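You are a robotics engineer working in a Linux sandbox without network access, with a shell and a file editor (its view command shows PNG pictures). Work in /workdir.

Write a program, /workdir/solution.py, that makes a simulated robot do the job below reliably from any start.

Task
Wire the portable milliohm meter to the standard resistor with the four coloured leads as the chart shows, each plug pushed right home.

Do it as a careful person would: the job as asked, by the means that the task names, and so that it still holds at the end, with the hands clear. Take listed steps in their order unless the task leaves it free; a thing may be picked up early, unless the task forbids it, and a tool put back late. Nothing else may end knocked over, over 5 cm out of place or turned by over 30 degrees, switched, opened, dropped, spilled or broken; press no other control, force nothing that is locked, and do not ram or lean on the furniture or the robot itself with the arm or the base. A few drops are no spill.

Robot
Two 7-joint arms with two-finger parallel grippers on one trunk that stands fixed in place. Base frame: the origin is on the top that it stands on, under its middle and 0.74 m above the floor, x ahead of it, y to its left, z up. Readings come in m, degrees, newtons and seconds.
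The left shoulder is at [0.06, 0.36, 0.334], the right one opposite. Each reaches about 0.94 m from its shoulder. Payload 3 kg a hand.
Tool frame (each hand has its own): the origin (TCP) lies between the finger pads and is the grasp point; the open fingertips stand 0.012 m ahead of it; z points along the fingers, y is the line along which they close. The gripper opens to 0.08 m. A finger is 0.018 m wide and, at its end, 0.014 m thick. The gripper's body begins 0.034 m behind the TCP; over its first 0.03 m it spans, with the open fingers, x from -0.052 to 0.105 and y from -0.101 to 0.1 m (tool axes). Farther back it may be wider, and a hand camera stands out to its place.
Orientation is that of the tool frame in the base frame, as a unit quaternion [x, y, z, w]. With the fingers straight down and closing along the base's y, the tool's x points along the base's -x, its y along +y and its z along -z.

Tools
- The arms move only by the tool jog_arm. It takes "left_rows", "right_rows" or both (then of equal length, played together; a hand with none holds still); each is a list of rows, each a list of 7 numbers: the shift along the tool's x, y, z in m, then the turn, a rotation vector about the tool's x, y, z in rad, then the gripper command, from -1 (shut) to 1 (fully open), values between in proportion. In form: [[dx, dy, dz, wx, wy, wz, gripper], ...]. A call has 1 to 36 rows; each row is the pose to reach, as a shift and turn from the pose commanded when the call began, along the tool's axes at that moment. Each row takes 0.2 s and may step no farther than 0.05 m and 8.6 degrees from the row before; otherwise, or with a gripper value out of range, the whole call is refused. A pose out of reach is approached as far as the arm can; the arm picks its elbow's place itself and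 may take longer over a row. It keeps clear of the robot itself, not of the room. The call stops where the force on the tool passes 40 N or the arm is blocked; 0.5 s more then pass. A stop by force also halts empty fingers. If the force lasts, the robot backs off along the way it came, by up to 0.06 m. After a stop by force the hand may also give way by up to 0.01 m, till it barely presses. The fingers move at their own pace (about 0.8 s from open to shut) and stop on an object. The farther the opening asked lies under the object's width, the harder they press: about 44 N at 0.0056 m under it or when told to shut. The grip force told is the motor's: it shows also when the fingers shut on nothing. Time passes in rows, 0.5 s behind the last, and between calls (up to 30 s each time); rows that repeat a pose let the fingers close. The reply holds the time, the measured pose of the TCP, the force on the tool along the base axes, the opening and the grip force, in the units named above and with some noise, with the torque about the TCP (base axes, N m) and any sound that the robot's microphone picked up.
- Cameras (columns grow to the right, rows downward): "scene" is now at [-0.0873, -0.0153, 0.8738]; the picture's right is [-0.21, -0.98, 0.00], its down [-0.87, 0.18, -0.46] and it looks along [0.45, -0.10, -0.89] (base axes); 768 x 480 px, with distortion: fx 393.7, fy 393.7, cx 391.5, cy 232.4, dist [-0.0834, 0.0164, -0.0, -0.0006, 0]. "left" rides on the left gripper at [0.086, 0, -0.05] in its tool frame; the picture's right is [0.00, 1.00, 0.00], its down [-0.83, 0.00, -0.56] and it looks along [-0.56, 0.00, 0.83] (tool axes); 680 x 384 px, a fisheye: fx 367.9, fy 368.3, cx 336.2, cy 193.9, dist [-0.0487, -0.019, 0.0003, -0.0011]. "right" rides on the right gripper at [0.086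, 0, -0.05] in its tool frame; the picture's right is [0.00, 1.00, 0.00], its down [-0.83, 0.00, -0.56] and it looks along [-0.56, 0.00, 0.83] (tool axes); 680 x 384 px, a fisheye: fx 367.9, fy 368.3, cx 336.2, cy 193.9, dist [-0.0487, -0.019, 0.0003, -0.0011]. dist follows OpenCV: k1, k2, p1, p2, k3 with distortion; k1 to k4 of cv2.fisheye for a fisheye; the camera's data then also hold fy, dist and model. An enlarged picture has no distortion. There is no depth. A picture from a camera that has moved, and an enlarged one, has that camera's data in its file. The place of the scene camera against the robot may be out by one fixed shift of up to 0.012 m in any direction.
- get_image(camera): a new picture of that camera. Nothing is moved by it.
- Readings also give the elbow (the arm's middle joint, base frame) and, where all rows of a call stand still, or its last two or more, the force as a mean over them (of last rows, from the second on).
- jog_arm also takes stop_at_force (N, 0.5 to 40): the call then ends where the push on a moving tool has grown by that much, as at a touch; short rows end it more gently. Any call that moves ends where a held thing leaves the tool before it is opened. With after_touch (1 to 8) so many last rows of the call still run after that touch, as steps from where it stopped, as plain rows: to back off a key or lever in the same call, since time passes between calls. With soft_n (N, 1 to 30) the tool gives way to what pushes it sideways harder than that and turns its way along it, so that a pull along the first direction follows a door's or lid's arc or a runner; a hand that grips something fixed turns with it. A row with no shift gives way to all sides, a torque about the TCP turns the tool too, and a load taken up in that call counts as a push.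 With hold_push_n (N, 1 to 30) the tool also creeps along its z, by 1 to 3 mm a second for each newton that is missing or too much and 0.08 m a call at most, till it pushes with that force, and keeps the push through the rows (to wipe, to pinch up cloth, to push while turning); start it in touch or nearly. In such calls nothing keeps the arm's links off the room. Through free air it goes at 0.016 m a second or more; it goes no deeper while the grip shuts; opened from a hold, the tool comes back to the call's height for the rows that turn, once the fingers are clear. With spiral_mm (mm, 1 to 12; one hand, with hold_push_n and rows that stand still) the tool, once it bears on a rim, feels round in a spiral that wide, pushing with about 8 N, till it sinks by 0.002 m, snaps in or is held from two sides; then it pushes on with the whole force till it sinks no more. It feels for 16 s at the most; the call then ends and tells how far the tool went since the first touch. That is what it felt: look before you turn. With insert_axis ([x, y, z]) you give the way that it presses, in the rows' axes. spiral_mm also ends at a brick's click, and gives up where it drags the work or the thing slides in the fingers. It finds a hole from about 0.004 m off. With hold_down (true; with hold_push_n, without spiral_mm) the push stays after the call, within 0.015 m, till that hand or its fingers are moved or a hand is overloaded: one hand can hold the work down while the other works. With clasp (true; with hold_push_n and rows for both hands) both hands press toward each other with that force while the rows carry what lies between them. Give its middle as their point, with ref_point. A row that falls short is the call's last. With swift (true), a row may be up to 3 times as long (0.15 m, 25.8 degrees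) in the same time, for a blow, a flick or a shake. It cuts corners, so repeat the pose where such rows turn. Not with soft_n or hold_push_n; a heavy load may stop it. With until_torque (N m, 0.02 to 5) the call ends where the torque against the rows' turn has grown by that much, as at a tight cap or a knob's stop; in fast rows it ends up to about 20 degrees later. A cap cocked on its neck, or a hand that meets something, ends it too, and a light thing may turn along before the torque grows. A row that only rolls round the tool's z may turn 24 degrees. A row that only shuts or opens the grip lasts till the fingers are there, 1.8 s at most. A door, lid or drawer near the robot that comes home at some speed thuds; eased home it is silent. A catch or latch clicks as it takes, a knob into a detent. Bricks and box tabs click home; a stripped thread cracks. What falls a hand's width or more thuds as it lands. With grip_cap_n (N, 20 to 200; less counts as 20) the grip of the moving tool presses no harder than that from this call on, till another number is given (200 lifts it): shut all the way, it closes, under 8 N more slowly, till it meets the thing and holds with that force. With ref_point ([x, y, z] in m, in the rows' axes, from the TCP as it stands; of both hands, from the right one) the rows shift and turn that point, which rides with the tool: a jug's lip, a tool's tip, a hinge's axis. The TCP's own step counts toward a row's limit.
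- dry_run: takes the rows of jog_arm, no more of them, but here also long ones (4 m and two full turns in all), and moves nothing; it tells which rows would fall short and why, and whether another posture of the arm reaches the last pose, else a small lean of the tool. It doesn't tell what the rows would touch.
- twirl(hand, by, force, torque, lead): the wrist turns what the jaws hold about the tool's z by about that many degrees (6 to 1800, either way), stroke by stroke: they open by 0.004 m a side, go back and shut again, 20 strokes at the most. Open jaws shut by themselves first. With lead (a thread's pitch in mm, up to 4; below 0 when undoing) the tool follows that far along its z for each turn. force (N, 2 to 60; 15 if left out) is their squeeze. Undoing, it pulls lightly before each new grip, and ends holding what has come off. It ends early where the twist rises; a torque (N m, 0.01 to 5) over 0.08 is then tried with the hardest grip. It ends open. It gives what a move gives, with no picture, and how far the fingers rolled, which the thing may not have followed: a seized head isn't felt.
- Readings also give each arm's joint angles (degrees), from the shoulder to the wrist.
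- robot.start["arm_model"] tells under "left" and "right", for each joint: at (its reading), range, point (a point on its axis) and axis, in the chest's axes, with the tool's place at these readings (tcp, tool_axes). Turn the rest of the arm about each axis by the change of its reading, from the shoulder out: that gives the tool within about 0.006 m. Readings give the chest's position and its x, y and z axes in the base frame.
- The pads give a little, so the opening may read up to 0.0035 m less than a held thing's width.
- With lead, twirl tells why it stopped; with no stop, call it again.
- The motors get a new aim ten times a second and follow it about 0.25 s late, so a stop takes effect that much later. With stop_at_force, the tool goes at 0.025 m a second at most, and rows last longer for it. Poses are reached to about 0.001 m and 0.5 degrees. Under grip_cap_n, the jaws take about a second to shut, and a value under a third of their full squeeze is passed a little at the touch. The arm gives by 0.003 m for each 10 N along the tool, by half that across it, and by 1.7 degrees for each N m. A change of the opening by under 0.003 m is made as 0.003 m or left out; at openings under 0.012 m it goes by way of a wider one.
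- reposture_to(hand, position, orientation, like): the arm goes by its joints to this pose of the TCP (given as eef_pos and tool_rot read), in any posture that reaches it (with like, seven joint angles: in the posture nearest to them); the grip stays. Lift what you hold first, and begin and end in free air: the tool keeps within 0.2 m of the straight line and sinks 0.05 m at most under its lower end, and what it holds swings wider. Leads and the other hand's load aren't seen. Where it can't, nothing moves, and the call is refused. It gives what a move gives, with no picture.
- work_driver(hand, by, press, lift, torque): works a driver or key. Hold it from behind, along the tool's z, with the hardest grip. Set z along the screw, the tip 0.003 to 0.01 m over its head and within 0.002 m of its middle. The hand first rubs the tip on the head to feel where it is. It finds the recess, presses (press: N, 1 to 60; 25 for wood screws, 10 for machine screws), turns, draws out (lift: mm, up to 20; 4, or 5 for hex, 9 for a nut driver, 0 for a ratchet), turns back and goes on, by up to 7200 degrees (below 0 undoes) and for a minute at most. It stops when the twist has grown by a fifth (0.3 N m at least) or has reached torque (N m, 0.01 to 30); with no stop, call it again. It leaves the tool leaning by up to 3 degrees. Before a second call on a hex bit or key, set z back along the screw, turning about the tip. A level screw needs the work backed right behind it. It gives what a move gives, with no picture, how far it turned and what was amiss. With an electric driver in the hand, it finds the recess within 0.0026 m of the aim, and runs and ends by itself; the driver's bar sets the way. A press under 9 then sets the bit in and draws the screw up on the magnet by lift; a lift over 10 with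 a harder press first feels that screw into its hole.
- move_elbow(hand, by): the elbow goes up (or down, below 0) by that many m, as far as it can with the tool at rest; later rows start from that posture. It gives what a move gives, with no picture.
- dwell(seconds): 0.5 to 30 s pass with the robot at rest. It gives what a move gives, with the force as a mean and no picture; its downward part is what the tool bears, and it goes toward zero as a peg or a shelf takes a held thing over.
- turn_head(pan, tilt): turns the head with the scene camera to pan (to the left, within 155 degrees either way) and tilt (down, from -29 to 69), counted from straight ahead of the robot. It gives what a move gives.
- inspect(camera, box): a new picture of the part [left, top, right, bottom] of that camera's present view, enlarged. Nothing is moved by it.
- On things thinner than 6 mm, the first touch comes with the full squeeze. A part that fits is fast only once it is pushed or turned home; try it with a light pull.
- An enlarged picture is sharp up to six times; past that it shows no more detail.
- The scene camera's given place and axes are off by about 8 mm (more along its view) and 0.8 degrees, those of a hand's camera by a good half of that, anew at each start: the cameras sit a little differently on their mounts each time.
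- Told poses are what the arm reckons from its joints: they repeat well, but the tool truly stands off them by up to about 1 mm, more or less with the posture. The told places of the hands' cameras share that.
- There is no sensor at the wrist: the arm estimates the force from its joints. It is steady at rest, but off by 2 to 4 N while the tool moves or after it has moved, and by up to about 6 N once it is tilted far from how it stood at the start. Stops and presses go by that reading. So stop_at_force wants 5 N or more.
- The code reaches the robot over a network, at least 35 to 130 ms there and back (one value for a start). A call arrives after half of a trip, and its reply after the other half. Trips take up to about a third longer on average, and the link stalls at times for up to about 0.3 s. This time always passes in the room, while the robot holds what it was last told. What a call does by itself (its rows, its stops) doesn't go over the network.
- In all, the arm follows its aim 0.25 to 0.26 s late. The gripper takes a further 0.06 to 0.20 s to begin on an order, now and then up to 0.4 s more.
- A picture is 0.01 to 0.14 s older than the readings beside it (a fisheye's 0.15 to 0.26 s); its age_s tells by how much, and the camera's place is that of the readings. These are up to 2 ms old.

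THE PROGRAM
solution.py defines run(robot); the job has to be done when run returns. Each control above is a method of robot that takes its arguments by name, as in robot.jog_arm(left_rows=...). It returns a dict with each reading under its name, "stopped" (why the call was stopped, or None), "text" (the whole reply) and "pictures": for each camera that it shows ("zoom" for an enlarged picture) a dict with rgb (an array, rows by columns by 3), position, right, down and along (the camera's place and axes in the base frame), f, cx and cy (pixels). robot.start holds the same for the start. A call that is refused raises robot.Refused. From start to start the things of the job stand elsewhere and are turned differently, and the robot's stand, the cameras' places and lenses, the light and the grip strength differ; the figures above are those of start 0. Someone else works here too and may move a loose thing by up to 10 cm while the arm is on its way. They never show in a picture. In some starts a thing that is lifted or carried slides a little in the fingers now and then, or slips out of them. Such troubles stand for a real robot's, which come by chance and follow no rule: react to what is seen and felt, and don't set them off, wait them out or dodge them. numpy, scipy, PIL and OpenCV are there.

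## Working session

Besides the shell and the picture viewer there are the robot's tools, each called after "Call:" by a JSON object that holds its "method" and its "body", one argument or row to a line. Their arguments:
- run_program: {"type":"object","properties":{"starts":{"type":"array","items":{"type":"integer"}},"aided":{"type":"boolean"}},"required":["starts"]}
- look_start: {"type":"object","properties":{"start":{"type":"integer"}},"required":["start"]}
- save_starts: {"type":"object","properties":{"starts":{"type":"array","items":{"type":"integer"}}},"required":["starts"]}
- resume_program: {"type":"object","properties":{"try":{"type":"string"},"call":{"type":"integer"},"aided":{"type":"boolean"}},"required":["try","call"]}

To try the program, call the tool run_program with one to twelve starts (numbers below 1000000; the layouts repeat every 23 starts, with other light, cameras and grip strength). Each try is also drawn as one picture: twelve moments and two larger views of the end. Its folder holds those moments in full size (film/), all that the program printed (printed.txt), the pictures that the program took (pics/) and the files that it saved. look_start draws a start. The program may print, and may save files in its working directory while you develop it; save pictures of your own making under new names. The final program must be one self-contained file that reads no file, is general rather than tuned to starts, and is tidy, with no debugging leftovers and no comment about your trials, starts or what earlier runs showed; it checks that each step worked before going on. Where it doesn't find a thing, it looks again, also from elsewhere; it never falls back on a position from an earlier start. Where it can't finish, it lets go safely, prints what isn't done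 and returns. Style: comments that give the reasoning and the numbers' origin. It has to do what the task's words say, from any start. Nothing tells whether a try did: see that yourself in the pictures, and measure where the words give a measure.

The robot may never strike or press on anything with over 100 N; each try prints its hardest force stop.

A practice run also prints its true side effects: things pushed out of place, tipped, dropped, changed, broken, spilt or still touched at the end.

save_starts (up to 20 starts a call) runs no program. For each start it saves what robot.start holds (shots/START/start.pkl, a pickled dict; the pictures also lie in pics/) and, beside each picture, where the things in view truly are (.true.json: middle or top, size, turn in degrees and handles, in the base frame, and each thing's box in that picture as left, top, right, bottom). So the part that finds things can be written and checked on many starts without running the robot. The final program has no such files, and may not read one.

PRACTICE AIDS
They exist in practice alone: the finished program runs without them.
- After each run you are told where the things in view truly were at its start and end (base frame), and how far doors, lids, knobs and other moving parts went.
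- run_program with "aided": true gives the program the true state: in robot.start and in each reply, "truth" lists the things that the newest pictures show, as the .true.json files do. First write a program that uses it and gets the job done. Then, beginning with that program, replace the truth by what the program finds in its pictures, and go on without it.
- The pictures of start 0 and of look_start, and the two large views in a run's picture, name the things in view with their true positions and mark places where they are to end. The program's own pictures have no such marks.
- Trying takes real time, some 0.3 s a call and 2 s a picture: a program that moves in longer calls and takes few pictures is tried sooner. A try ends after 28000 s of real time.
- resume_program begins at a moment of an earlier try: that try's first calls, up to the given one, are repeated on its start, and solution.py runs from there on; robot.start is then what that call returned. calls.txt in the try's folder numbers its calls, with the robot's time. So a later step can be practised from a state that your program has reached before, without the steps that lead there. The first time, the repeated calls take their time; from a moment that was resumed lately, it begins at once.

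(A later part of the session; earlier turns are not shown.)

```bash
cd /workdir && cat src/10_geometry.py src/20_sockets.py src/30_plugs.py
```

```text
import itertools

import cv2
import numpy as np
from scipy.optimize import least_squares
from scipy.spatial.transform import Rotation

UP = np.array([0.0, 0.0, 1.0])

# The chart: lead colour -> (socket of the meter, socket of the resistor).
CHART = {"red": ("I+", "C1"), "yellow": ("U+", "P1"), "green": ("U-", "P2"), "black": ("I-", "C2")}

# Sizes of the parts (m), measured in enlarged pictures. A panel's frame has its origin in the
# panel's middle, x toward the top of its lettering and y to the reader's left.
PANEL_HEIGHT = 0.068
BOARD_HEIGHT = 0.012
PANEL_HALF = {"meter": (0.070, 0.105), "resistor": (0.070, 0.075)}
SOCKETS = {
    "I+": ("meter", "red", (-0.035, 0.0675)),
    "U+": ("meter", "yellow", (-0.035, 0.0225)),
    "U-": ("meter", "green", (-0.035, -0.0225)),
    "I-": ("meter", "black", (-0.035, -0.0675)),
    "C1": ("resistor", "brass", (0.030, 0.040)),
    "P1": ("resistor", "brass", (-0.028, 0.040)),
    "C2": ("resistor", "brass", (0.030, -0.040)),
    "P2": ("resistor", "brass", (-0.028, -0.040)),
}
COLLAR_RADIUS = 0.0093
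COLLAR_HEIGHT = PANEL_HEIGHT + 0.0004


# ---------------------------------------------------------------------------- geometry

def unit(vector):
    vector = np.asarray(vector, float)
    return vector / np.linalg.norm(vector, axis=-1, keepdims=True)


def heading(yaw):
    """The level unit vector of a direction given in degrees from x toward y."""
    yaw = np.radians(yaw)
    return np.stack([np.cos(yaw), np.sin(yaw), np.zeros_like(yaw)], -1)


def yaw_of(vector):
    return float(np.degrees(np.arctan2(vector[1], vector[0])))


def wrap(angle, middle=0.0):
    return (angle - middle + 180.0) % 360.0 - 180.0 + middle


def turn2d(yaw):
    cos, sin, _ = heading(yaw)
    return np.array([[cos, -sin], [sin, cos]])


def on_panel(pose, local, height=COLLAR_HEIGHT):
    """Base-frame points of panel-frame points, for a panel at pose (x, y, yaw)."""
    flat = np.asarray(local) @ turn2d(pose[2]).T + pose[:2]
    return np.concatenate([flat, np.full(flat.shape[:-1] + (1,), height)], -1)


def ramp(value, low, high):
    return np.clip((value - low) / (high - low), 0.0, 1.0)


def level_grid(middle, half, step, height, yaw=0.0):
    """A raster of points on a level plane: rows run along its x, columns along its y."""
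    along_x, along_y = (np.arange(-round(h / step), round(h / step) + 1) * step for h in half)
    local = np.stack(np.meshgrid(along_x, along_y, indexing="ij"), -1)
    return on_panel(np.array([middle[0], middle[1], yaw]), local, height).astype(np.float32)


class View:
    """A picture with its camera. mount is that camera's error (shift, turn) in its own axes."""

    def __init__(self, picture, mount=np.zeros(6)):
        self.picture, self.mount = picture, mount
        self.rgb = np.asarray(picture["rgb"], np.float32)
        told = np.column_stack([picture["right"], picture["down"], picture["along"]])
        self.origin = np.asarray(picture["position"]) + told @ mount[:3]
        self.axes = told @ Rotation.from_rotvec(mount[3:]).as_matrix()
        self.focal = np.array([picture["f"], picture.get("fy", picture["f"])])
        self.centre = np.array([picture["cx"], picture["cy"]])
        self.size = np.array(self.rgb.shape[1::-1])
        self.colours = {}

    def project(self, points):
        local = (np.asarray(points) - self.origin) @ self.axes
        flat = local[..., :2] / np.maximum(local[..., 2:], 1e-4)
        model, dist = self.picture.get("model"), self.picture.get("dist")
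        if dist is not None:
            radius = np.maximum(np.hypot(flat[..., :1], flat[..., 1:]), 1e-9)
            if model == "fisheye":
                angle = np.arctan(radius)
                flat = flat * (angle / radius * np.polyval([*dist[::-1], 1.0], angle * angle))
            else:
                # The tangential terms come to less than a pixel.
                flat = flat * np.polyval([dist[4], dist[1], dist[0], 1.0], radius * radius)
        return flat * self.focal + self.centre

    def shows(self, points, margin=2):
        pixels = self.project(points)
        return np.all((pixels > margin) & (pixels < self.size - 1 - margin), -1)

    def sample(self, points, image=None):
        """The picture's (or image's) values at base-frame points; 0 outside the picture."""
        image = self.rgb if image is None else image
        pixels = np.clip(self.project(points), -9, 9999).astype(np.float32)
        values = cv2.remap(image, pixels.reshape(len(pixels), -1, 2), None, cv2.INTER_LINEAR)
        return values.reshape(pixels.shape[:-1] + image.shape[2:])


# ---------------------------------------------------------------------------- sockets

SPOKES = heading(np.arange(0.0, 360.0, 7.5))


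def peak_offset(profiles):
    """Sub-sample place of each row's maximum, by a parabola through its three top values."""
    rows = np.arange(len(profiles))
    top = np.clip(profiles.argmax(1), 1, profiles.shape[1] - 2)
    before, at, after = (profiles[rows, top + k] for k in (-1, 0, 1))
    return top + np.clip(0.5 * (before - after) / np.minimum(before - 2 * at + after, -1e-9), -1, 1)


def fit_collar(view, guess):
    """Fits a circle to a collar's outer edge. Gives its middle and the share of the edge seen."""
    step = 0.0002
    radii = COLLAR_RADIUS + np.arange(-12, 13) * step
    middle = np.array([guess[0], guess[1], COLLAR_HEIGHT])
    for _ in range(2):
        colours = view.sample(middle + SPOKES[:, None] * radii[:, None])
        contrast = unit(np.median(colours[:, -1] - colours[:, 0], 0) + 1e-6)
        edge = (peak_offset(np.gradient(colours @ contrast, axis=1)) - 12) * step
        terms = np.column_stack([SPOKES[:, :2], np.ones(len(SPOKES))])
        weight = np.ones(len(SPOKES))
        for _ in range(6):
            fit = np.linalg.lstsq(terms * weight[:, None], edge * weight, rcond=None)[0]
            miss = np.abs(edge - terms @ fit)
            weight = 1.0 / (1.0 + (miss / 0.0004) ** 2)
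        middle[:2] += fit[:2]
    return middle, float(np.mean(miss < 0.0005)) * (abs(fit[2]) < 0.001)


def collar_kind(ring, panel):
    """Names a collar from its colour against that of the panel round it."""
    red, green, blue = ring / (panel + 1.0)
    if red + green > 2.7 or (red > 1.25 * blue and green > 1.1 * blue and blue > 0.85):
        return "brass"
    if red > 1.3 * green:
        return "red"
    if green > 1.15 * red:
        return "green"
    return "yellow" if green > 1.15 * blue else "black"


def find_collars(view, middle, half):
    """All free socket collars within a level window, as (middle, kind)."""
    step = 0.001
    grid = level_grid(middle, half, step, COLLAR_HEIGHT)
    plan = view.sample(grid)
    radius = np.hypot(*np.mgrid[-14:15, -14:15]) * step
    zones = []
    # A collar is an even ring from 5 to 9.3 mm, on an even panel, round a middle of another colour.
    for inner, outer in ((0.0, 0.004), (0.006, 0.0083), (0.0108, 0.0128)):
        kernel = ((radius >= inner) & (radius <= outer)).astype(np.float32)
        kernel /= kernel.sum()
        mean = cv2.filter2D(plan, -1, kernel)
        zones.append((mean, (cv2.filter2D(plan * plan, -1, kernel) - mean * mean).sum(2)))
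    (core, _), (ring, ring_spread), (panel, panel_spread) = zones
    contrast = np.minimum(((ring - panel) ** 2).sum(2), 6.0 * ((ring - core) ** 2).sum(2))
    score = contrast / (ring_spread + panel_spread + 100.0)
    collars = []
    for row, col in np.argwhere((score > 1.2) & (score == cv2.dilate(score, np.ones((15, 15))))):
        place, seen = fit_collar(view, grid[row, col])
        if seen > 0.7:
            collars.append((place, collar_kind(ring[row, col], panel[row, col])))
    return collars


def is_bare(view, place):
    """Whether the collar at place shows neither plug nor cord: it is of one colour all round, and
    so is the panel next to it. Shadows come to 0.18 at most, a black plug on brass to 0.36."""
    radii = np.add.outer((0.007, 0.0115), (-0.0006, 0.0, 0.0006))
    rings = np.log(view.sample(place + np.multiply.outer(radii, SPOKES)).mean(1) + 15.0)
    odd = rings - np.median(rings, 1, keepdims=True)
    shade = odd.mean(2, keepdims=True)
    return np.sum(np.hypot(np.linalg.norm(odd - shade, axis=2), 0.5 * shade[..., 0]) > 0.25) < 3


def panel_poses(collars, names, yaw=0.0):
    """All poses of a panel that put these of its sockets on collars. A single one leaves the yaw as given."""
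    layout = np.array([SOCKETS[name][2] for name in names])
    poses = []
    for (first, _), (last, _) in itertools.product(collars, repeat=2):
        if len(names) > 1:
            yaw = wrap(yaw_of(last - first) - yaw_of(layout[-1] - layout[0]))
        pose = np.array([*((first + last)[:2] - turn2d(yaw) @ (layout[0] + layout[-1])) / 2, yaw])
        nearest = [min(collars, key=lambda collar: np.linalg.norm(collar[0] - place))
                   for place in on_panel(pose, layout)]
        misses = np.linalg.norm([place for place, _ in nearest] - on_panel(pose, layout), axis=1)
        # Glare may bleach the colour of one collar in four.
        alike = np.mean([kind == SOCKETS[name][1] for (_, kind), name in zip(nearest, names)])
        if misses.max() < 0.005 and alike >= 0.75:
            poses.append(pose)
    return poses


def find_panel(view, collars, panel):
    """The pose of a panel all of whose four sockets are among the collars, or None."""
    names = [name for name in SOCKETS if SOCKETS[name][0] == panel]

    def lettering(pose):
        # The resistor's sockets fit both ways round; each label stands 20 mm above its socket.
        labels = on_panel(pose, np.add([SOCKETS[name][2] for name in names], (0.020, 0.0)))
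        return sum(view.sample(level_grid(label, (0.007, 0.010), 0.001, PANEL_HEIGHT, pose[2])).std()
                   for label in labels)

    return max(panel_poses(collars, names), key=lettering, default=None)


def calibrate(sightings, panels):
    """Solves for a hand camera's mounting error and the panels' poses from (picture, socket, pixel).

    The sockets stand still while the hand turns over them, so what seems to move is that error.
    """
    def unpack(values):
        return values[:6], dict(zip(panels, values[6:].reshape(-1, 3)))

    def misses(values):
        mount, poses = unpack(values)
        # Priors from the stated mounting errors (about 5 mm, more along the view, and half a
        # degree); a sighting is good to 0.5 mm, as the arm's own reckoning is.
        out = [mount[:3] / (0.0035, 0.0035, 0.006), mount[3:] / 0.006]
        for picture, names, pixels in sightings:
            view = View({**picture, "rgb": np.zeros((1, 1, 3))}, mount)
            places = np.array([on_panel(poses[SOCKETS[n][0]], SOCKETS[n][2]) for n in names])
            metres = np.linalg.norm(places - view.origin, axis=1, keepdims=True) / view.focal
            out.append(((view.project(places) - pixels) * metres / 0.0005).ravel())
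        return np.concatenate(out)

    start = np.concatenate([np.zeros(6), *panels.values()])
    return unpack(least_squares(misses, start, loss="soft_l1", f_scale=2.0, x_scale="jac").x)


# ---------------------------------------------------------------------------- plugs

# A plug (m): a square body with rounded edges, the pin ahead of it, a boot and the cord behind.
BODY_HALF_LENGTH = 0.015
BODY_HALF_WIDTH = 0.006
BODY_ROUNDING = 0.002
PIN_LENGTH = 0.016
PIN_RADIUS = 0.002
PIN_REACH = BODY_HALF_LENGTH + PIN_LENGTH
# The boot's two rims: their radii, and their heights over the collar with the plug right home.
BOOT_RADII = (0.0031, 0.0046)
BOOT_HEIGHTS = (0.0392, 0.0286)
# Openings as they read on a plug held by its flats and on a cord; the pads give 1 to 2 mm.
WIDEST_FLAT, THINNEST_CORD = 0.0125, 0.001
# Where its outline is checked, from the body's middle: along the boot, the body and the pin.
STATIONS = np.concatenate([np.linspace(-0.024, -0.018, 4), np.linspace(-0.012, 0.012, 11),
                           np.linspace(0.019, 0.029, 8)])


def likeness(rgb, colour):
    """From 0 to 1, how much pixels look like a lead of that colour, or like the blue bench.

    Each ramp lies between the lead's own values and those of its nearest look-alike: yellow for
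    red, the wooden board for yellow, the shaded bench for green and black.
    """
    red, green, blue = np.moveaxis(rgb, -1, 0)
    top = np.maximum(np.maximum(red, green), blue) + 3.0
    if colour == "red":
        return ramp((red - np.maximum(green, blue)) / top, 0.25, 0.45)
    if colour == "yellow":
        return ramp((np.minimum(red, green) - blue) / top, 0.30, 0.43)
    if colour == "green":
        return ramp((green - np.maximum(red, blue)) / top, 0.10, 0.26)
    bluish = (blue - red) / top
    if colour == "blue":
        return ramp(bluish, 0.30, 0.40)
    # How blue the bench comes out depends on the camera: 0.5 to 0.6.
    bench = np.median(np.append(bluish[bluish > 0.4], 0.5))
    tint = (np.maximum(red, green) - np.minimum(np.minimum(red, green), blue)) / top
    return ramp(bench - bluish, 0.08, 0.24) * ramp(tint, 0.42, 0.26) * ramp(top, 140.0, 105.0) * (top > 3.0)


def colour_map(view, colour):
    if colour not in view.colours:
        view.colours[colour] = likeness(cv2.GaussianBlur(view.rgb, (0, 0), 0.6), colour).astype(np.float32)
    return view.colours[colour]


class Plug:
    """A plug's pose: the middle of its body, and axes (toward the pin, sideways, upward)."""

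    def __init__(self, colour, middle, axes, score=0.0):
        self.colour, self.middle, self.axes, self.score = colour, np.asarray(middle, float), axes, score
        self.axis = axes[:, 0]
        self.tip = self.middle + PIN_REACH * self.axis

    def out_of(self, origin, axes):
        """This plug, given in a frame with that origin and those axes, in the frame round it."""
        return Plug(self.colour, origin + axes @ self.middle, axes @ self.axes, self.score)

    def into(self, origin, axes):
        return self.out_of(-origin @ axes, axes.T)

    def on_edge(self):
        """This plug rolled onto an edge, as a twisted cord may hold it."""
        roll = Rotation.from_euler("x", 45.0, degrees=True).as_matrix()
        return Plug(self.colour, self.middle, self.axes @ roll, self.score)

    def is_alone_in(self, opening):
        """Whether fingers that have shut to that opening hold this and no cord with it."""
        return 0.0098 < opening < WIDEST_FLAT * np.abs(self.axes[2, 1:]).sum()


class Cord(Plug):
    """A straight piece of cord, given as a plug that would lie in its place."""

    def is_alone_in(self, opening):
        return THINNEST_CORD < opening < 0.005


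def level_axes(axis):
    """Axes with the first along axis and the second level."""
    side = unit(np.cross(UP, axis) + [0.0, 1e-9, 0.0])
    return np.column_stack([axis, side, np.cross(axis, side)])


def stencil(along, across):
    return np.array(list(itertools.product(along, across))) / 1000.0


# Where a plug's colour has to be, and where not, in mm along and across it from the body's middle.
BODY_MARKS = stencil((-13, -9, -4, 0, 4, 9, 13), (-4, 0, 4))
BOOT_MARKS = stencil((-18, -20, -22, -25, -28), (0,))
FLANK_MARKS = stencil((-12, -6, 0, 6, 12), (-11, -8.5, 8.5, 11))
NECK_MARKS = stencil((-20, -24), (-9, -6, 6, 9))
FRONT_MARKS = stencil((19, 22, 26), (-4, 0, 4))
CORD_MARKS = stencil(range(-15, 16, 3), (0,))


def shares(view, colour, middles, axes, *stencils):
    """For each stencil, laid on these middles and directions: how much of it shows that colour."""
    frames = np.stack([axes, unit(np.cross(axes, middles - view.origin))], 1)
    return [view.sample(middles[:, None] + marks @ frames, colour_map(view, colour)).mean(1) for marks in stencils]


def plug_score(view, colour, middles, axes):
    """From 0 to 1, how well plugs with these middles and directions match the picture."""
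    body, boot, flank, neck, front = shares(view, colour, middles, axes,
                                            BODY_MARKS, BOOT_MARKS, FLANK_MARKS, NECK_MARKS, FRONT_MARKS)
    score = body ** 2 * (0.3 + 0.7 * boot) * (1.0 - flank) * (1.0 - 0.6 * neck) * (1.0 - 0.7 * front)
    if colour == "black":
        # In dim light a pin passes for black as well, but it is still the brighter end.
        pin, boot = (view.sample(middles[:, None] + way * BOOT_MARKS[:, :1] * axes[:, None])[..., 0].mean(1)
                     for way in (-1, 1))
        score *= ramp(pin / (boot + 1.0), 0.5, 1.1)
    return score


def distinct(found):
    """The likely ones among finds, best first and each once. A cord across a plug halves its score."""
    plugs = []
    for plug in sorted(found, key=lambda plug: -plug.score):
        if plug.score > 0.3 and all(np.linalg.norm(plug.middle - other.middle) > 0.011 for other in plugs):
            plugs.append(plug)
    return plugs


def spot_plugs(view, colour, middle, half, height=BODY_HALF_WIDTH):
    """Plug-shaped blobs within a level window, best first, placed as if they lay at that height."""
    step = 0.0015
    grid = level_grid(middle, half, step, height)
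    mask = (view.sample(grid, colour_map(view, colour)) > 0.5).astype(np.uint8)
    depth = cv2.GaussianBlur(cv2.distanceTransform(mask, cv2.DIST_L2, 5), (0, 0), 1.0) * step
    # A cord is 2 mm deep, a plug's body 6 mm, and more where it lies nearer to the camera.
    cores = (depth > 0.0037) & (depth < 0.014) & (depth == cv2.dilate(depth, np.ones((11, 11))))
    seeds = []
    for seed in grid[cores].astype(float):
        if all(np.linalg.norm(seed - other) > 0.007 for other in seeds):
            seeds.append(seed)
    tries = np.array(list(itertools.product(np.arange(0, 360, 10), np.arange(-12, 13, 3) / 1000.0)))
    axes = heading(tries[:, 0])
    found = []
    for seed in seeds:
        middles = seed + axes * tries[:, 1:]
        scores = plug_score(view, colour, middles, axes)
        best = scores.argmax()
        found.append(Plug(colour, middles[best], level_axes(axes[best]), float(scores[best])))
    return distinct(found)


def outline(plug, view):
    """The sides of boot, body and pin, and the body's front, as that view shows them. Each entry is
    a point from the body's middle and its outward direction."""
    sight = unit(plug.middle - view.origin)
    across = unit(np.cross(plug.axis, sight))
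    ahead, toward = np.cross(sight, across), np.cross(plug.axis, across)
    inner = BODY_HALF_WIDTH - BODY_ROUNDING
    half_width = inner * np.abs(across @ plug.axes).sum() + BODY_ROUNDING
    widths = np.interp(STATIONS, (-0.025, -0.015, -0.014, 0.015, 0.016),
                       (*BOOT_RADII, half_width, half_width, PIN_RADIUS))
    sides = [(station * plug.axis + width * normal, normal)
             for normal in (across, -across) for station, width in zip(STATIONS, widths)]
    edge = ((BODY_HALF_LENGTH - BODY_ROUNDING) * plug.axis + inner * np.sign(ahead @ toward) * toward
            + BODY_ROUNDING * ahead)
    front = [(edge + offset * across, ahead) for offset in np.linspace(-0.0036, 0.0036, 7)]
    return np.array(sides), np.array(front)


def edge_contrast(view, colour, points, normals, bare=False):
    """Up to 1, how well an outline (the last axis but one) follows an edge. Half of it is for any
    crisp step, half for the lead's colour ending there. On bare metal that colour counts against
    it, since a cord is just as thick as the pin."""
    steps = normals[..., None, :] * np.linspace(0.00025, 0.0014, 4)[:, None]
    inside, outside = (points[..., None, :] + way * steps for way in (-1, 1))
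    within, without = (view.sample(side, colour_map(view, colour)).mean(-1) for side in (inside, outside))
    crisp = np.linalg.norm(view.sample(inside[..., 0, :]) - view.sample(outside[..., 0, :]), axis=-1)
    return 0.5 * (np.where(bare, -0.5 * within, within - without) + crisp / (crisp + 20.0)).mean(-1)


def fit_plug(view, plug, normal, reach, turn):
    """Slides (within reach) and turns (within turn, degrees) the plug in the plane square to
    normal until its outline fits the view. Its score is then the contrast of that outline."""
    across = np.cross(normal, plug.axis)
    on_pin = np.tile(STATIONS > BODY_HALF_LENGTH, 2)
    middle, axes = plug.middle, plug.axes
    for span, angle in ((reach, turn), (reach / 5, turn / 5)):
        sides, front = outline(Plug(plug.colour, middle, axes), view)
        turns = Rotation.from_rotvec(np.radians(np.linspace(-angle, angle, 21))[:, None] * normal).as_matrix()
        shifts = np.linspace(-span, span, 21)[:, None] * across
        points, normals = np.einsum("tij,pkj->ktpi", turns, sides)
        contrast = edge_contrast(view, plug.colour, middle + shifts[:, None, None] + points, normals, on_pin)
        shift, turned = np.unravel_index(contrast.argmax(), contrast.shape)
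        middle, axes = middle + shifts[shift], turns[turned] @ axes
        points, normals = np.einsum("ij,pkj->kpi", turns[turned], front)
        slides = np.linspace(-span, span, 41)[:, None] * axes[:, 0]
        ending = edge_contrast(view, plug.colour, middle + slides[:, None] + points, normals)
        if ending.max() > 0.25:
            middle = middle + slides[ending.argmax()]
    return Plug(plug.colour, middle, axes, float(contrast.max()))


def locate_plugs(views, colour, middle, half):
    """The plugs that two or more views agree on, best first. Where the lines of sight meet tells a
    plug's height, and rules out look-alikes on the floor or on the hand itself."""
    plugs = []
    heights = np.arange(-0.004, PANEL_HEIGHT + 0.02, 0.002)[:, None]
    for view in views:
        for blob in spot_plugs(view, colour, middle, half):
            sight = blob.middle - view.origin
            middles = view.origin + sight * (heights - view.origin[2]) / sight[2]
            scores = np.sort([plug_score(other, colour, middles, np.broadcast_to(blob.axis, middles.shape))
                              for other in views], 0)
            total = scores.sum(0)
            weights = np.maximum(total - 0.9 * total.max(), 0.0) + 1e-9
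            agreement = float(np.sqrt(scores[-2:, total.argmax()].prod()))
            plugs.append(Plug(colour, np.average(middles, 0, weights), blob.axes, agreement))
    return distinct(plugs)


def vivid(view):
    """The view with the colours of thin things raised: a cord three pixels wide takes on the bench's."""
    detail = view.rgb - cv2.medianBlur(view.rgb.astype(np.uint8), 11)
    rgb = np.clip(view.rgb + 0.6 * (detail - detail.mean(2, keepdims=True)), 1, 255)
    return View({**view.picture, "rgb": rgb}, view.mount)


def locate_cords(views, colour, middle, half):
    """Straight pieces of a cord, about 3 cm apart, that most of the views show lying on the bench top."""
    views = [vivid(view) for view in views]
    grid = level_grid(middle, half, 0.0015, PIN_RADIUS)
    # Blurred by 3 mm, a cord comes to about 0.5 and a plug's body to nearly 1.
    seen = cv2.GaussianBlur(np.median([view.sample(grid, colour_map(view, colour)) for view in views], 0), (0, 0), 2.0)
    axes = heading(np.arange(0.0, 180.0, 6.0))
    cords = []
    for seed in grid[(seen > 0.2) & (seen < 0.85) & (seen == cv2.dilate(seen, np.ones((21, 21))))]:
        middles = np.broadcast_to(seed, axes.shape)
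        # Bare bench on both sides leaves room for the fingers, and rules out the furniture's dark edges.
        line, bench = np.median([shares(view, colour, middles, axes, CORD_MARKS)
                                 + shares(view, "blue", middles, axes, FLANK_MARKS) for view in views], 0)
        scores = line - 4.0 * (1.0 - bench)
        cords.append(Cord(colour, (*seed[:2], BODY_HALF_WIDTH), level_axes(axes[scores.argmax()]), float(scores.max())))
    return distinct(cords)


def gap_under(view, colour, socket):
    """How far the plug in that socket stands off home, in a view from the side; None if none shows.

    It goes by the two rims of the boot, which stand clear of any cord on the panel."""
    toward = unit((view.origin - socket) * (1, 1, 0))
    across = np.cross(UP, toward)
    body = socket + 0.018 * UP + BODY_MARKS @ np.array([UP, across])
    if view.sample(body, colour_map(view, colour)).mean() < 0.5:
        return None
    gaps = np.arange(-0.0015, 0.012, 0.0001)
    score = 1.0
    for height, radius in zip(BOOT_HEIGHTS, BOOT_RADII):
        rims = (socket + radius * toward + (height + gaps)[:, None, None] * UP
                + np.linspace(-0.9, 0.9, 15)[:, None] * radius * across)
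        step = np.linalg.norm(view.sample(rims + 0.0002 * UP) - view.sample(rims - 0.0002 * UP), axis=-1)
        score = score * (step / (step + 20.0)).mean(1)
    return float(gaps[score.argmax()])
```

```bash
cd /workdir && cat src/40_arms.py src/50_bench.py src/55_grasps.py; cat dev/wrap.py
```

```text
# ---------------------------------------------------------------------------- arms

# A hand's pose is (x, y, z, yaw, tilt): the TCP, the direction toward which the hand leans, and
# by how many degrees. The fingers always close along a level line. With a tilt above 0 the
# camera is on the upper side.
DOWN = np.diag([-1.0, 1.0, -1.0])
CAMERA_PLACE = np.array([0.086, 0.0, -0.05])
CAMERA_SIGHT = unit([-0.56, 0.0, 0.83])
CAMERA_DOWN_TILT = 34.0
FULL_OPENING = 0.08
# A little under the limits of a row, since the commanded pose is known only as it is measured.
ROW_STEP = 0.045
ROW_TURN = 8.0
# 22 rows turn by under 180 degrees, where a rotation vector is still unambiguous.
CALL_ROWS = 22
# Within this distance of its shoulder, and this high, a swinging hand passes short of the chart.
SWING_RADIUS, SWING_HEIGHT = 0.50, 0.27
# Wrist to shoulder (m): the elbow meets its stops at 0.21 and 0.72.
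LEAST_STRETCH, EASY_STRETCH, MOST_STRETCH = 0.222, 0.29, 0.69


def block(xs, ys, zs):
    """Points at most 15 mm apart that fill a box."""
    ticks = [np.linspace(low, high, 2 + int((high - low) / 0.015)) for low, high in (xs, ys, zs)]
    return np.array(list(itertools.product(*ticks)))


# The hand's bulk in the tool frame: the fingers opened for a plug, the gripper's body, the box
# behind it, the camera and the wrist.
HULL = np.concatenate([
    block((-0.008, 0.008), (-0.026, 0.026), (-0.034, 0.011)),
    block((-0.022, 0.022), (-0.101, 0.101), (-0.107, -0.035)),
    block((-0.052, -0.022), (-0.030, 0.030), (-0.082, -0.046)),
    block((0.022, 0.0965), (-0.025, 0.025), (-0.083, -0.0503)),
    block((-0.050, 0.050), (-0.050, 0.050), (-0.140, -0.110)),
    block((-0.070, 0.070), (-0.060, 0.060), (-0.260, -0.140))])


def tool_axes(pose):
    return Rotation.from_euler("ZY", pose[3:], degrees=True).as_matrix() @ DOWN


def pose_with(local, place, yaw, tilt):
    """The hand pose that puts the tool-frame point local at place."""
    pose = np.array([0.0, 0.0, 0.0, yaw, tilt])
    pose[:3] = place - tool_axes(pose) @ local
    return pose


def viewpoint(target, distance, yaw, tilt):
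    """The hand pose whose camera looks at target from that distance."""
    return pose_with(CAMERA_PLACE + distance * CAMERA_SIGHT, np.asarray(target), yaw, tilt)


def shifted(pose, shift):
    return pose + np.append(shift, (0.0, 0.0))


def drawn_back(pose, distance):
    return shifted(pose, -distance * tool_axes(pose)[:, 2])


class Setback(Exception):
    """A step did not work; the caller may put things right and try again."""


class Arm:
    """One arm with its gripper and camera. Both arms share one dict of the latest readings."""

    def __init__(self, robot, readings, side):
        self.robot, self.readings, self.side = robot, readings, side
        self.sign = 1.0 if side == "left" else -1.0
        chest = np.array(readings["chest position"])
        bases = {hand: chest + robot.start["arm_model"][hand]["point"][0] for hand in ("left", "right")}
        self.base = bases[side]
        # What of the robot stands on the bench: the arms' feet and the head's mast, with their radii.
        self.columns = [(bases["left"], 0.09), (bases["right"], 0.09), (chest, 0.05)]
        self.mount = np.zeros(6)
        self.opening = FULL_OPENING
        self.lens = robot.start["pictures"][side]
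        self.heard_snap = False

    def reading(self, name):
        return np.array(self.readings[f"{self.side}_{name}"], float)

    def pose(self):
        """The measured pose. The last joint tells which whole turn its yaw is in."""
        place = self.reading("eef_pos")
        axes = Rotation.from_quat(self.reading("tool_rot")).as_matrix()
        yaw = wrap(yaw_of(axes[:, 1]) - 90.0,
                   yaw_of(place - self.base) + self.sign * self.reading("joint angles")[6])
        return np.array([*place, yaw, np.degrees(np.arctan2(-axes[:, 2] @ heading(yaw), -axes[2, 2]))])

    def is_at(self, goal):
        miss = self.pose() - goal
        return np.linalg.norm(miss[:3]) < 0.008 and np.abs(wrap(miss[3:])).max() < 3.0

    def easy_yaw(self, place, yaw):
        """That direction, in the whole turn nearest the middle of the last joint's range (-45)."""
        return wrap(yaw, yaw_of(place - self.base) - 45.0 * self.sign)

    def stretch(self, pose):
        """How far the wrist is from the shoulder in that pose, with the elbow up. The lengths
        are the arm model's: TCP to last joint, its offset from the wrist, and the upper arm."""
        fingers = tool_axes(pose)[:, 2]
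        joint = pose[:3] - 0.207 * fingers - self.base
        to_elbow = 0.32 * UP - joint
        return np.linalg.norm(joint + 0.088 * unit(to_elbow - (to_elbow @ fingers) * fingers))

    def is_cramped(self, pose):
        """Whether the hand would meet one of the columns. From 0.2 m up, the shoulders jut out."""
        points = pose[:3] + HULL @ tool_axes(pose).T
        return any(np.any(np.hypot(*(points - place).T[:2]) < radius + 0.05 * (points[:, 2] > 0.2))
                   for place, radius in self.columns)

    def bearing(self, pose):
        """The direction from the shoulder to the last joint."""
        return yaw_of(pose[:3] - 0.207 * tool_axes(pose)[:, 2] - self.base)

    def can_take(self, pose):
        # Down at the bench, the wrist meets its stops once the fingers point 35 degrees outward.
        outward = tool_axes(pose)[:, 2] @ heading(self.bearing(pose))
        return outward < 0.58 and LEAST_STRETCH < self.stretch(pose) < MOST_STRETCH and not self.is_cramped(pose)

    def roomy(self, pose):
        """That pose, moved until the elbow is well off its stop and the hand clear of the robot."""
        while self.stretch(pose) < EASY_STRETCH:
            pose = shifted(pose, 0.01 * heading(yaw_of(pose[:3] - self.base)))
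        while self.is_cramped(pose):
            pose = shifted(pose, (0.01, 0.0, 0.0))
        return pose

    def path(self, goals, step=ROW_STEP, turn=ROW_TURN):
        poses = [self.pose()]
        for goal in goals:
            change = goal - poses[-1]
            count = max(1.0, np.linalg.norm(change[:3]) / step, np.linalg.norm(change[3:]) / turn)
            poses += list(np.linspace(poses[-1], goal, int(np.ceil(count)) + 1)[1:])
        return poses[1:]

    def rows(self, poses):
        place = self.reading("eef_pos")
        axes = Rotation.from_quat(self.reading("tool_rot")).as_matrix()
        return [np.concatenate([(pose[:3] - place) @ axes,
                                Rotation.from_matrix(axes.T @ tool_axes(pose)).as_rotvec()])
                for pose in poses]

    def arguments(self, rows):
        grip = 2.0 * self.opening / FULL_OPENING - 1.0
        return {f"{self.side}_rows": [[*map(float, row), grip] for row in rows]}

    def jog(self, rows, **options):
        reply = self.robot.jog_arm(**self.arguments(rows), **options)
        self.readings.update(reply)
        self.heard_snap |= "snap" in reply["text"]
        return reply

    def reaches(self, *goals):
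        poses = self.path(goals, 4 * ROW_STEP, 4 * ROW_TURN)
        return "every row is in reach" in self.robot.dry_run(**self.arguments(self.rows(poses)))["text"]

    def move(self, *goals, step=ROW_STEP):
        """Goes through free air by way of the goals, and checks that it has arrived."""
        poses = self.path(goals, step)
        for part in np.array_split(poses, -(-len(poses) // CALL_ROWS)):
            if np.linalg.norm(self.rows(part[:1])[0] / ([0.05] * 3 + [0.15] * 3), np.inf) > 1.0:
                break
            stopped = self.jog(self.rows(part))["stopped"]
            if stopped:
                raise Setback(f"the {self.side} arm {stopped}")
        if not self.is_at(goals[-1]):
            # An arm that is stretched far takes a moment longer to arrive.
            self.readings.update(self.robot.dwell(seconds=0.5))
        if not self.is_at(goals[-1]):
            raise Setback(f"the {self.side} arm fell short of its goal")

    def drawn_in(self, pose):
        reach = max(np.hypot(*(part[:3] - self.base)[:2]) for part in (pose, drawn_back(pose, 0.207)))
        return self.roomy(shifted(pose, max(SWING_HEIGHT - pose[2], 0.0) * UP
                                  - max(reach - SWING_RADIUS, 0.0) * heading(self.bearing(pose))))

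    def swing(self, goal):
        """Takes the empty hand from one high pose to another by its joints. Over many rows the elbow
        wanders; this puts it back on top. The hand goes in an arc, so it is drawn in for that."""
        if not self.is_at(self.drawn_in(self.pose())):
            self.move(self.drawn_in(self.pose()))
        near = self.drawn_in(goal)
        bearing = self.bearing(near)
        posture = [-self.sign * bearing, 0.0, 0.0, 135.0, 0.0, 80.0, self.sign * (near[3] - bearing)]
        try:
            self.readings.update(self.robot.reposture_to(
                hand=self.side, position=near[:3].tolist(), like=[float(angle) for angle in posture],
                orientation=Rotation.from_matrix(tool_axes(near)).as_quat().tolist()))
        except self.robot.Refused:
            self.move(near)
        if self.readings["stopped"]:
            raise Setback(f"the {self.side} arm {self.readings['stopped']}")
        if not self.is_at(goal):
            self.move(goal)

    def feel(self, goal, force, step=0.005):
        """Goes slowly toward goal; tells whether it touched something on the way."""
        return bool(self.jog(self.rows(self.path([goal], step)), stop_at_force=force)["stopped"])

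    def grip(self, opening):
        """Opens or shuts the fingers where they are; gives the opening that they reach."""
        self.opening = opening
        self.jog(np.zeros((2, 6)))
        return float(self.reading("width"))

    def look(self, points=None, margin=0.0):
        """A picture from the hand's camera; enlarged, if points (with a margin in m) are given."""
        if points is None:
            return View(self.robot.get_image(camera=self.side)["pictures"][self.side], self.mount)
        axes = Rotation.from_quat(self.reading("tool_rot")).as_matrix()
        along = axes @ CAMERA_SIGHT
        wide = View({**self.lens, "position": self.reading("eef_pos") + axes @ CAMERA_PLACE,
                     "right": axes[:, 1], "down": np.cross(along, axes[:, 1]), "along": along}, self.mount)
        return View(enlarge(self.robot, self.side, wide, points, margin), self.mount)


def enlarge(robot, camera, wide, points, margin):
    """The enlarged picture of that part of the wide view which holds the points and a margin."""
    corners = margin * np.concatenate([wide.axes.T[:2], -wide.axes.T[:2]])
    pixels = wide.project(np.reshape(points, (-1, 1, 3)) + corners).reshape(-1, 2)
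    low = np.clip(pixels.min(0), 0, wide.size - 40)
    high = np.clip(pixels.max(0), low + 40, wide.size)
    return robot.inspect(camera=camera, box=[int(v) for v in (*low, *high)])["pictures"]["zoom"]


# ---------------------------------------------------------------------------- bench

# The rest of the kit in the frame of the meter as it was laid out: the board under it, and the
# chart that leans back from the board's far edge.
BOARD_MIDDLE, BOARD_HALF = (0.055, -0.090), (0.160, 0.220)
CHART_MIDDLE, CHART_HALF, CHART_HEIGHT = (0.320, -0.020), (0.097, 0.240), 0.265
SEATED_TOP = PANEL_HEIGHT + 0.042
# With the TCP this high, a held plug passes over the arches of the cords that are plugged in.
TRAVEL_HEIGHT = 0.21


class Bench:
    """What stands where on the bench, and which sockets have their plugs."""

    def __init__(self, panels):
        self.panels = dict(panels)
        self.kit = panels["meter"]
        self.seated = set()

    def socket(self, name):
        return on_panel(self.panels[SOCKETS[name][0]], SOCKETS[name][2])

    def middle(self):
        return np.mean([self.socket(name) for name in SOCKETS], 0)

    def free(self, names):
        return [name for name in names if name not in self.seated]

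    def follow(self, view, panel):
        """Takes over a panel's new pose, if the view shows its free sockets more than 2.5 mm off."""
        names = self.free(name for name in SOCKETS if SOCKETS[name][0] == panel)
        if not names:
            return

        def shift(pose):
            return max(np.linalg.norm(on_panel(pose, SOCKETS[name][2]) - self.socket(name)) for name in names)

        before = self.panels[panel]
        collars = [collar for collar in find_collars(view, before, (0.15, 0.19)) if is_bare(view, collar[0])]
        pose = min(panel_poses(collars, names, before[2]), key=shift, default=before)
        if shift(pose) > 0.0025:
            self.panels[panel] = pose

    def sockets_seen(self, view, middle, reach):
        """The sockets round middle that the view shows in their places, each with how far off it seems."""
        return {name: place - self.socket(name) for place, _ in find_collars(view, middle, (reach, reach))
                for name in SOCKETS if np.linalg.norm(place - self.socket(name)) < 0.008}

    def bare_sockets(self, view, panel):
        return {name for name, offset in self.sockets_seen(view, self.panels[panel], 0.1).items()
                if is_bare(view, self.socket(name) + offset)}

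    def beside_board(self, sign, distance):
        """The y of a line that far from the board's left (sign 1) or right edge; 0 gives its middle."""
        return on_panel(self.kit, BOARD_MIDDLE)[1] + sign * (BOARD_HALF[1] + distance)

    def height(self, points, margin=0.0, loose=()):
        """The top of whatever stands within margin of these points; loose are plugs lying about."""
        def local(pose):
            return (points[..., :2] - pose[:2]) @ turn2d(pose[2])

        def within(flat, half):
            return np.all(np.abs(flat) < np.add(half, margin), -1)

        on_chart = local(self.kit) - CHART_MIDDLE
        slope = ramp(on_chart[..., 0] + margin, -CHART_HALF[0], CHART_HALF[0] - 0.01)
        tops = [BOARD_HEIGHT * within(local(self.kit) - BOARD_MIDDLE, BOARD_HALF),
                CHART_HEIGHT * slope * within(on_chart, CHART_HALF)]
        tops += [PANEL_HEIGHT * within(local(pose), PANEL_HALF[name]) for name, pose in self.panels.items()]
        tops += [SEATED_TOP * within(points[..., :2] - self.socket(name)[:2], BODY_HALF_WIDTH)
                 for name in self.seated]
        tops += [(plug.middle[2] + BODY_HALF_WIDTH)
                 * within(local([*plug.middle[:2], yaw_of(plug.axis)]), (BODY_HALF_LENGTH, BODY_HALF_WIDTH))
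                 for plug in loose]
        return np.max(tops, 0)

    def clearance(self, pose, margin, loose=()):
        """How far the hand could sink from that pose."""
        points = pose[:3] + HULL @ tool_axes(pose).T
        return float(np.min(points[:, 2] - self.height(points, margin, loose)))

    def holds(self, pose):
        """Whether the hand stays this side of the chart's back; machines stand behind the bench."""
        return np.max(pose[0] + HULL @ tool_axes(pose)[0]) < on_panel(self.kit, CHART_MIDDLE)[0] + CHART_HALF[0] + 0.05

    def aloft(self, arm, pose):
        """The pose over this one in which the hand is free to travel."""
        pose = arm.roomy(shifted(pose, max(TRAVEL_HEIGHT - pose[2], 0.0) * UP))
        return shifted(pose, max(0.03 - self.clearance(pose, 0.02), 0.0) * UP)

    def travel(self, arm, *goals):
        """Lifts the hand and takes it over the goals in turn."""
        poses = [arm.pose(), *arm.path(goals, 3 * ROW_STEP, 3 * ROW_TURN)]
        arm.move(*[self.aloft(arm, pose) for pose in poses])


# ---------------------------------------------------------------------------- grasps

# A plug lying flat is taken near its rear, with the hand leaning over its cord. It then points
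# 40 degrees off the fingers, and stands upright once the hand leans that much the other way. With
# more tilt the gripper would meet the bench, with much less its camera would later meet the panel.
BEST_TILT, LEAST_TILT = 50.0, 43.0
GRASP_BACK = 0.011
GRASP_OPENING = 0.024
# Closing fingers turn a plug into line; from further askew, they also squeeze it toward their tips.
MOST_SKEW = 12.0
# Where the pads bear on a held plug (tool frame); it turns about this point when it slips.
PAD_CONTACT = np.array([-0.004, 0.0, 0.007])


class Grasp:
    """A way for an arm to take a lying plug: with that tilt, and turned by that much from leaning
    over the cord. Those that do not fit a socket serve to move the plug to a better place."""

    def __init__(self, arm, turn=0.0, tilt=BEST_TILT):
        self.arm, self.turn, self.tilt = arm, turn, tilt
        self.skew = wrap(2.0 * turn) / 2.0
        self.fits_socket = abs(turn) <= MOST_SKEW and tilt >= LEAST_TILT
        self.opening = GRASP_OPENING + 0.0006 * max(abs(self.skew) - MOST_SKEW, 0.0)

    def pose(self, plug):
        place = plug.middle - GRASP_BACK * self.fits_socket * plug.axis
        # The fingers' lowest corner (12 mm ahead of the TCP, 9 mm aside) stays 1 mm off the top.
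        place[2] += heading(self.tilt) @ (0.012, 0.009, 0.0) + 0.001 - BODY_HALF_WIDTH
        return np.array([*place, self.arm.easy_yaw(place, yaw_of(-plug.axis) + self.turn), self.tilt])

    def is_open(self, bench, plug, margin, loose=()):
        """Whether the hand can come down on the plug in this way."""
        pose = self.pose(plug)
        return (self.arm.can_take(shifted(pose, 0.04 * UP)) and bench.holds(pose)
                and bench.clearance(pose, margin + (self.opening - GRASP_OPENING) / 2, loose) > 0.001)

    def cost(self, plug):
        """Lowest for a straight grasp that fits a socket, well within the arm's reach."""
        stretch = self.arm.stretch(shifted(self.pose(plug), 0.04 * UP))
        detour = (BEST_TILT - self.tilt) / 5 if self.fits_socket else 3.5 + self.tilt / 50 + abs(wrap(self.turn)) / 360
        return detour + abs(self.skew) / 10 + 30 * max(0.26 - stretch, 0.0) + 10 * max(stretch - 0.5, 0.0)

    def holding(self, colour):
        """The plug in the tool frame, as it lies in the fingers once they have turned it into line."""
        lying = Plug(colour, np.zeros(3), np.eye(3))
        pose = self.pose(lying)
        pose[3] -= self.skew
        return lying.into(pose[:3], tool_axes(pose))


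def all_grasps(arms):
    return [Grasp(arm, flip + skew, tilt) for arm, flip, skew, tilt in itertools.product(
        arms, (0.0, 180.0), (0.0, -MOST_SKEW, MOST_SKEW, -25.0, 25.0, -40.0, 40.0), (BEST_TILT, LEAST_TILT, 25.0, 0.0))]


def pitch_of(held):
    """The angle between a held plug and the fingers."""
    return float(np.degrees(np.arctan2(held.axis[0], held.axis[2])))


def turned_in_hand(held, angle):
    turn = Rotation.from_euler("y", angle, degrees=True).as_matrix()
    return held.out_of(PAD_CONTACT - turn @ PAD_CONTACT, turn)


# ======================= practice-only wrapper =======================
import pickle, time, traceback, os, sys
np.set_printoptions(precision=4, suppress=True, linewidth=220)
class Spy:
    def __init__(s, robot):
        s.r = robot; s.start = robot.start; s.Refused = robot.Refused; s.n = 0; s.t0 = time.time()
        s.truth = robot.start.get('truth'); s.state = {k: v for k, v in robot.start.items() if k not in ('pictures', 'truth')}
    def __getattr__(s, name):
        def call(**k):
            f = sys._getframe(1); tag = ''
            while f is not None and not tag:
                if isinstance(f.f_locals.get('self'), Job): tag = f.f_code.co_name
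                f = f.f_back
            t = time.time()
            try: r = getattr(s.r, name)(**k)
            except s.Refused as e:
                s.n += 0; print('REFUSED', name, tag, str(e)[:200], {a: b for a, b in k.items() if 'rows' not in a}); raise
            s.n += 1
            if 'left_eef_pos' in r: s.state.update({a: b for a, b in r.items() if a not in ('pictures', 'truth')})
            head = '#%d %s/%s t=%s w=%.0f' % (s.n, tag, name[:4], s.state.get('t'), time.time() - s.t0)
            if name in ('jog_arm', 'reposture_to'):
                for h in ('left', 'right'):
                    if h + '_rows' in k or k.get('hand') == h:
                        ex = [l[:150] for l in r['text'].split('\n') if l.startswith(('heard', 'the ', 'stopped')) or 'short' in l]
                        print(head, h[0], len(k.get(h + '_rows', [])), {a: b for a, b in k.items() if a.endswith(('force', '_n', 'mm'))} or '', r[h + '_eef_pos'], 'F', r[h + '_contact_force'], 'w', r[h + '_width'], 'q', [round(v) for v in r[h + '_joint angles']], ex or '')
            elif name == 'dry_run':
                print(head, r['text'][:160].replace('\n', ' | '))
            elif name in ('get_image', 'inspect'):
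                s.truth = r.get('truth')
                p = dict(list(r['pictures'].values())[0])
                f = 'x%03d_%s_%s' % (s.n, k['camera'], tag)
                cv2.imwrite(f + '.png', p['rgb'][:, :, ::-1])
                p.pop('rgb')
                arm = ARMS.get(k['camera']); b = JOBS[0].bench if JOBS else None
                pickle.dump(dict(pic=p, truth=s.truth, state=dict(s.state), mount=arm.mount if arm else np.zeros(6), mounts={h: a.mount for h, a in ARMS.items()}, bench=dict(vars(b)) if b else None), open(f + '.pkl', 'wb'))
                print(head, f)
                if s.truth and NOW and tag not in ('calibrate', 'find_kit'):
                    print('      T', ' | '.join('%s %d %d' % (t['centre'], wrap(t['yaw'] + 90), t['tilt']) for t in s.truth if t['name'].startswith(NOW[0] + ' ban')))
            else:
                print(head, r.get('stopped'))
            return r
        return call
ARMS = {}; JOBS = []; NOW = []
def _hook(cls, name, before=None, after=None):
    old = getattr(cls, name)
    def new(me, *a, **k):
        if before: before(me, *a)
        out = old(me, *a, **k)
        if after: after(me, *a)
        return out
    setattr(cls, name, new)
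_hook(Arm, '__init__', after=lambda me, *a: ARMS.__setitem__(me.side, me))
_hook(Job, '__init__', after=lambda me, *a: JOBS.append(me))
_hook(Job, 'connect', before=lambda me, colour, *a: NOW.insert(0, colour))
_run = run
def run(robot):
    global SPY
    SPY = Spy(robot)
    try:
        _run(SPY)
    except Exception:
        print(traceback.format_exc())
    print('WALL %.0f SIM %s' % (time.time() - SPY.t0, SPY.state.get('t'))); print(' ' * 3000)
```

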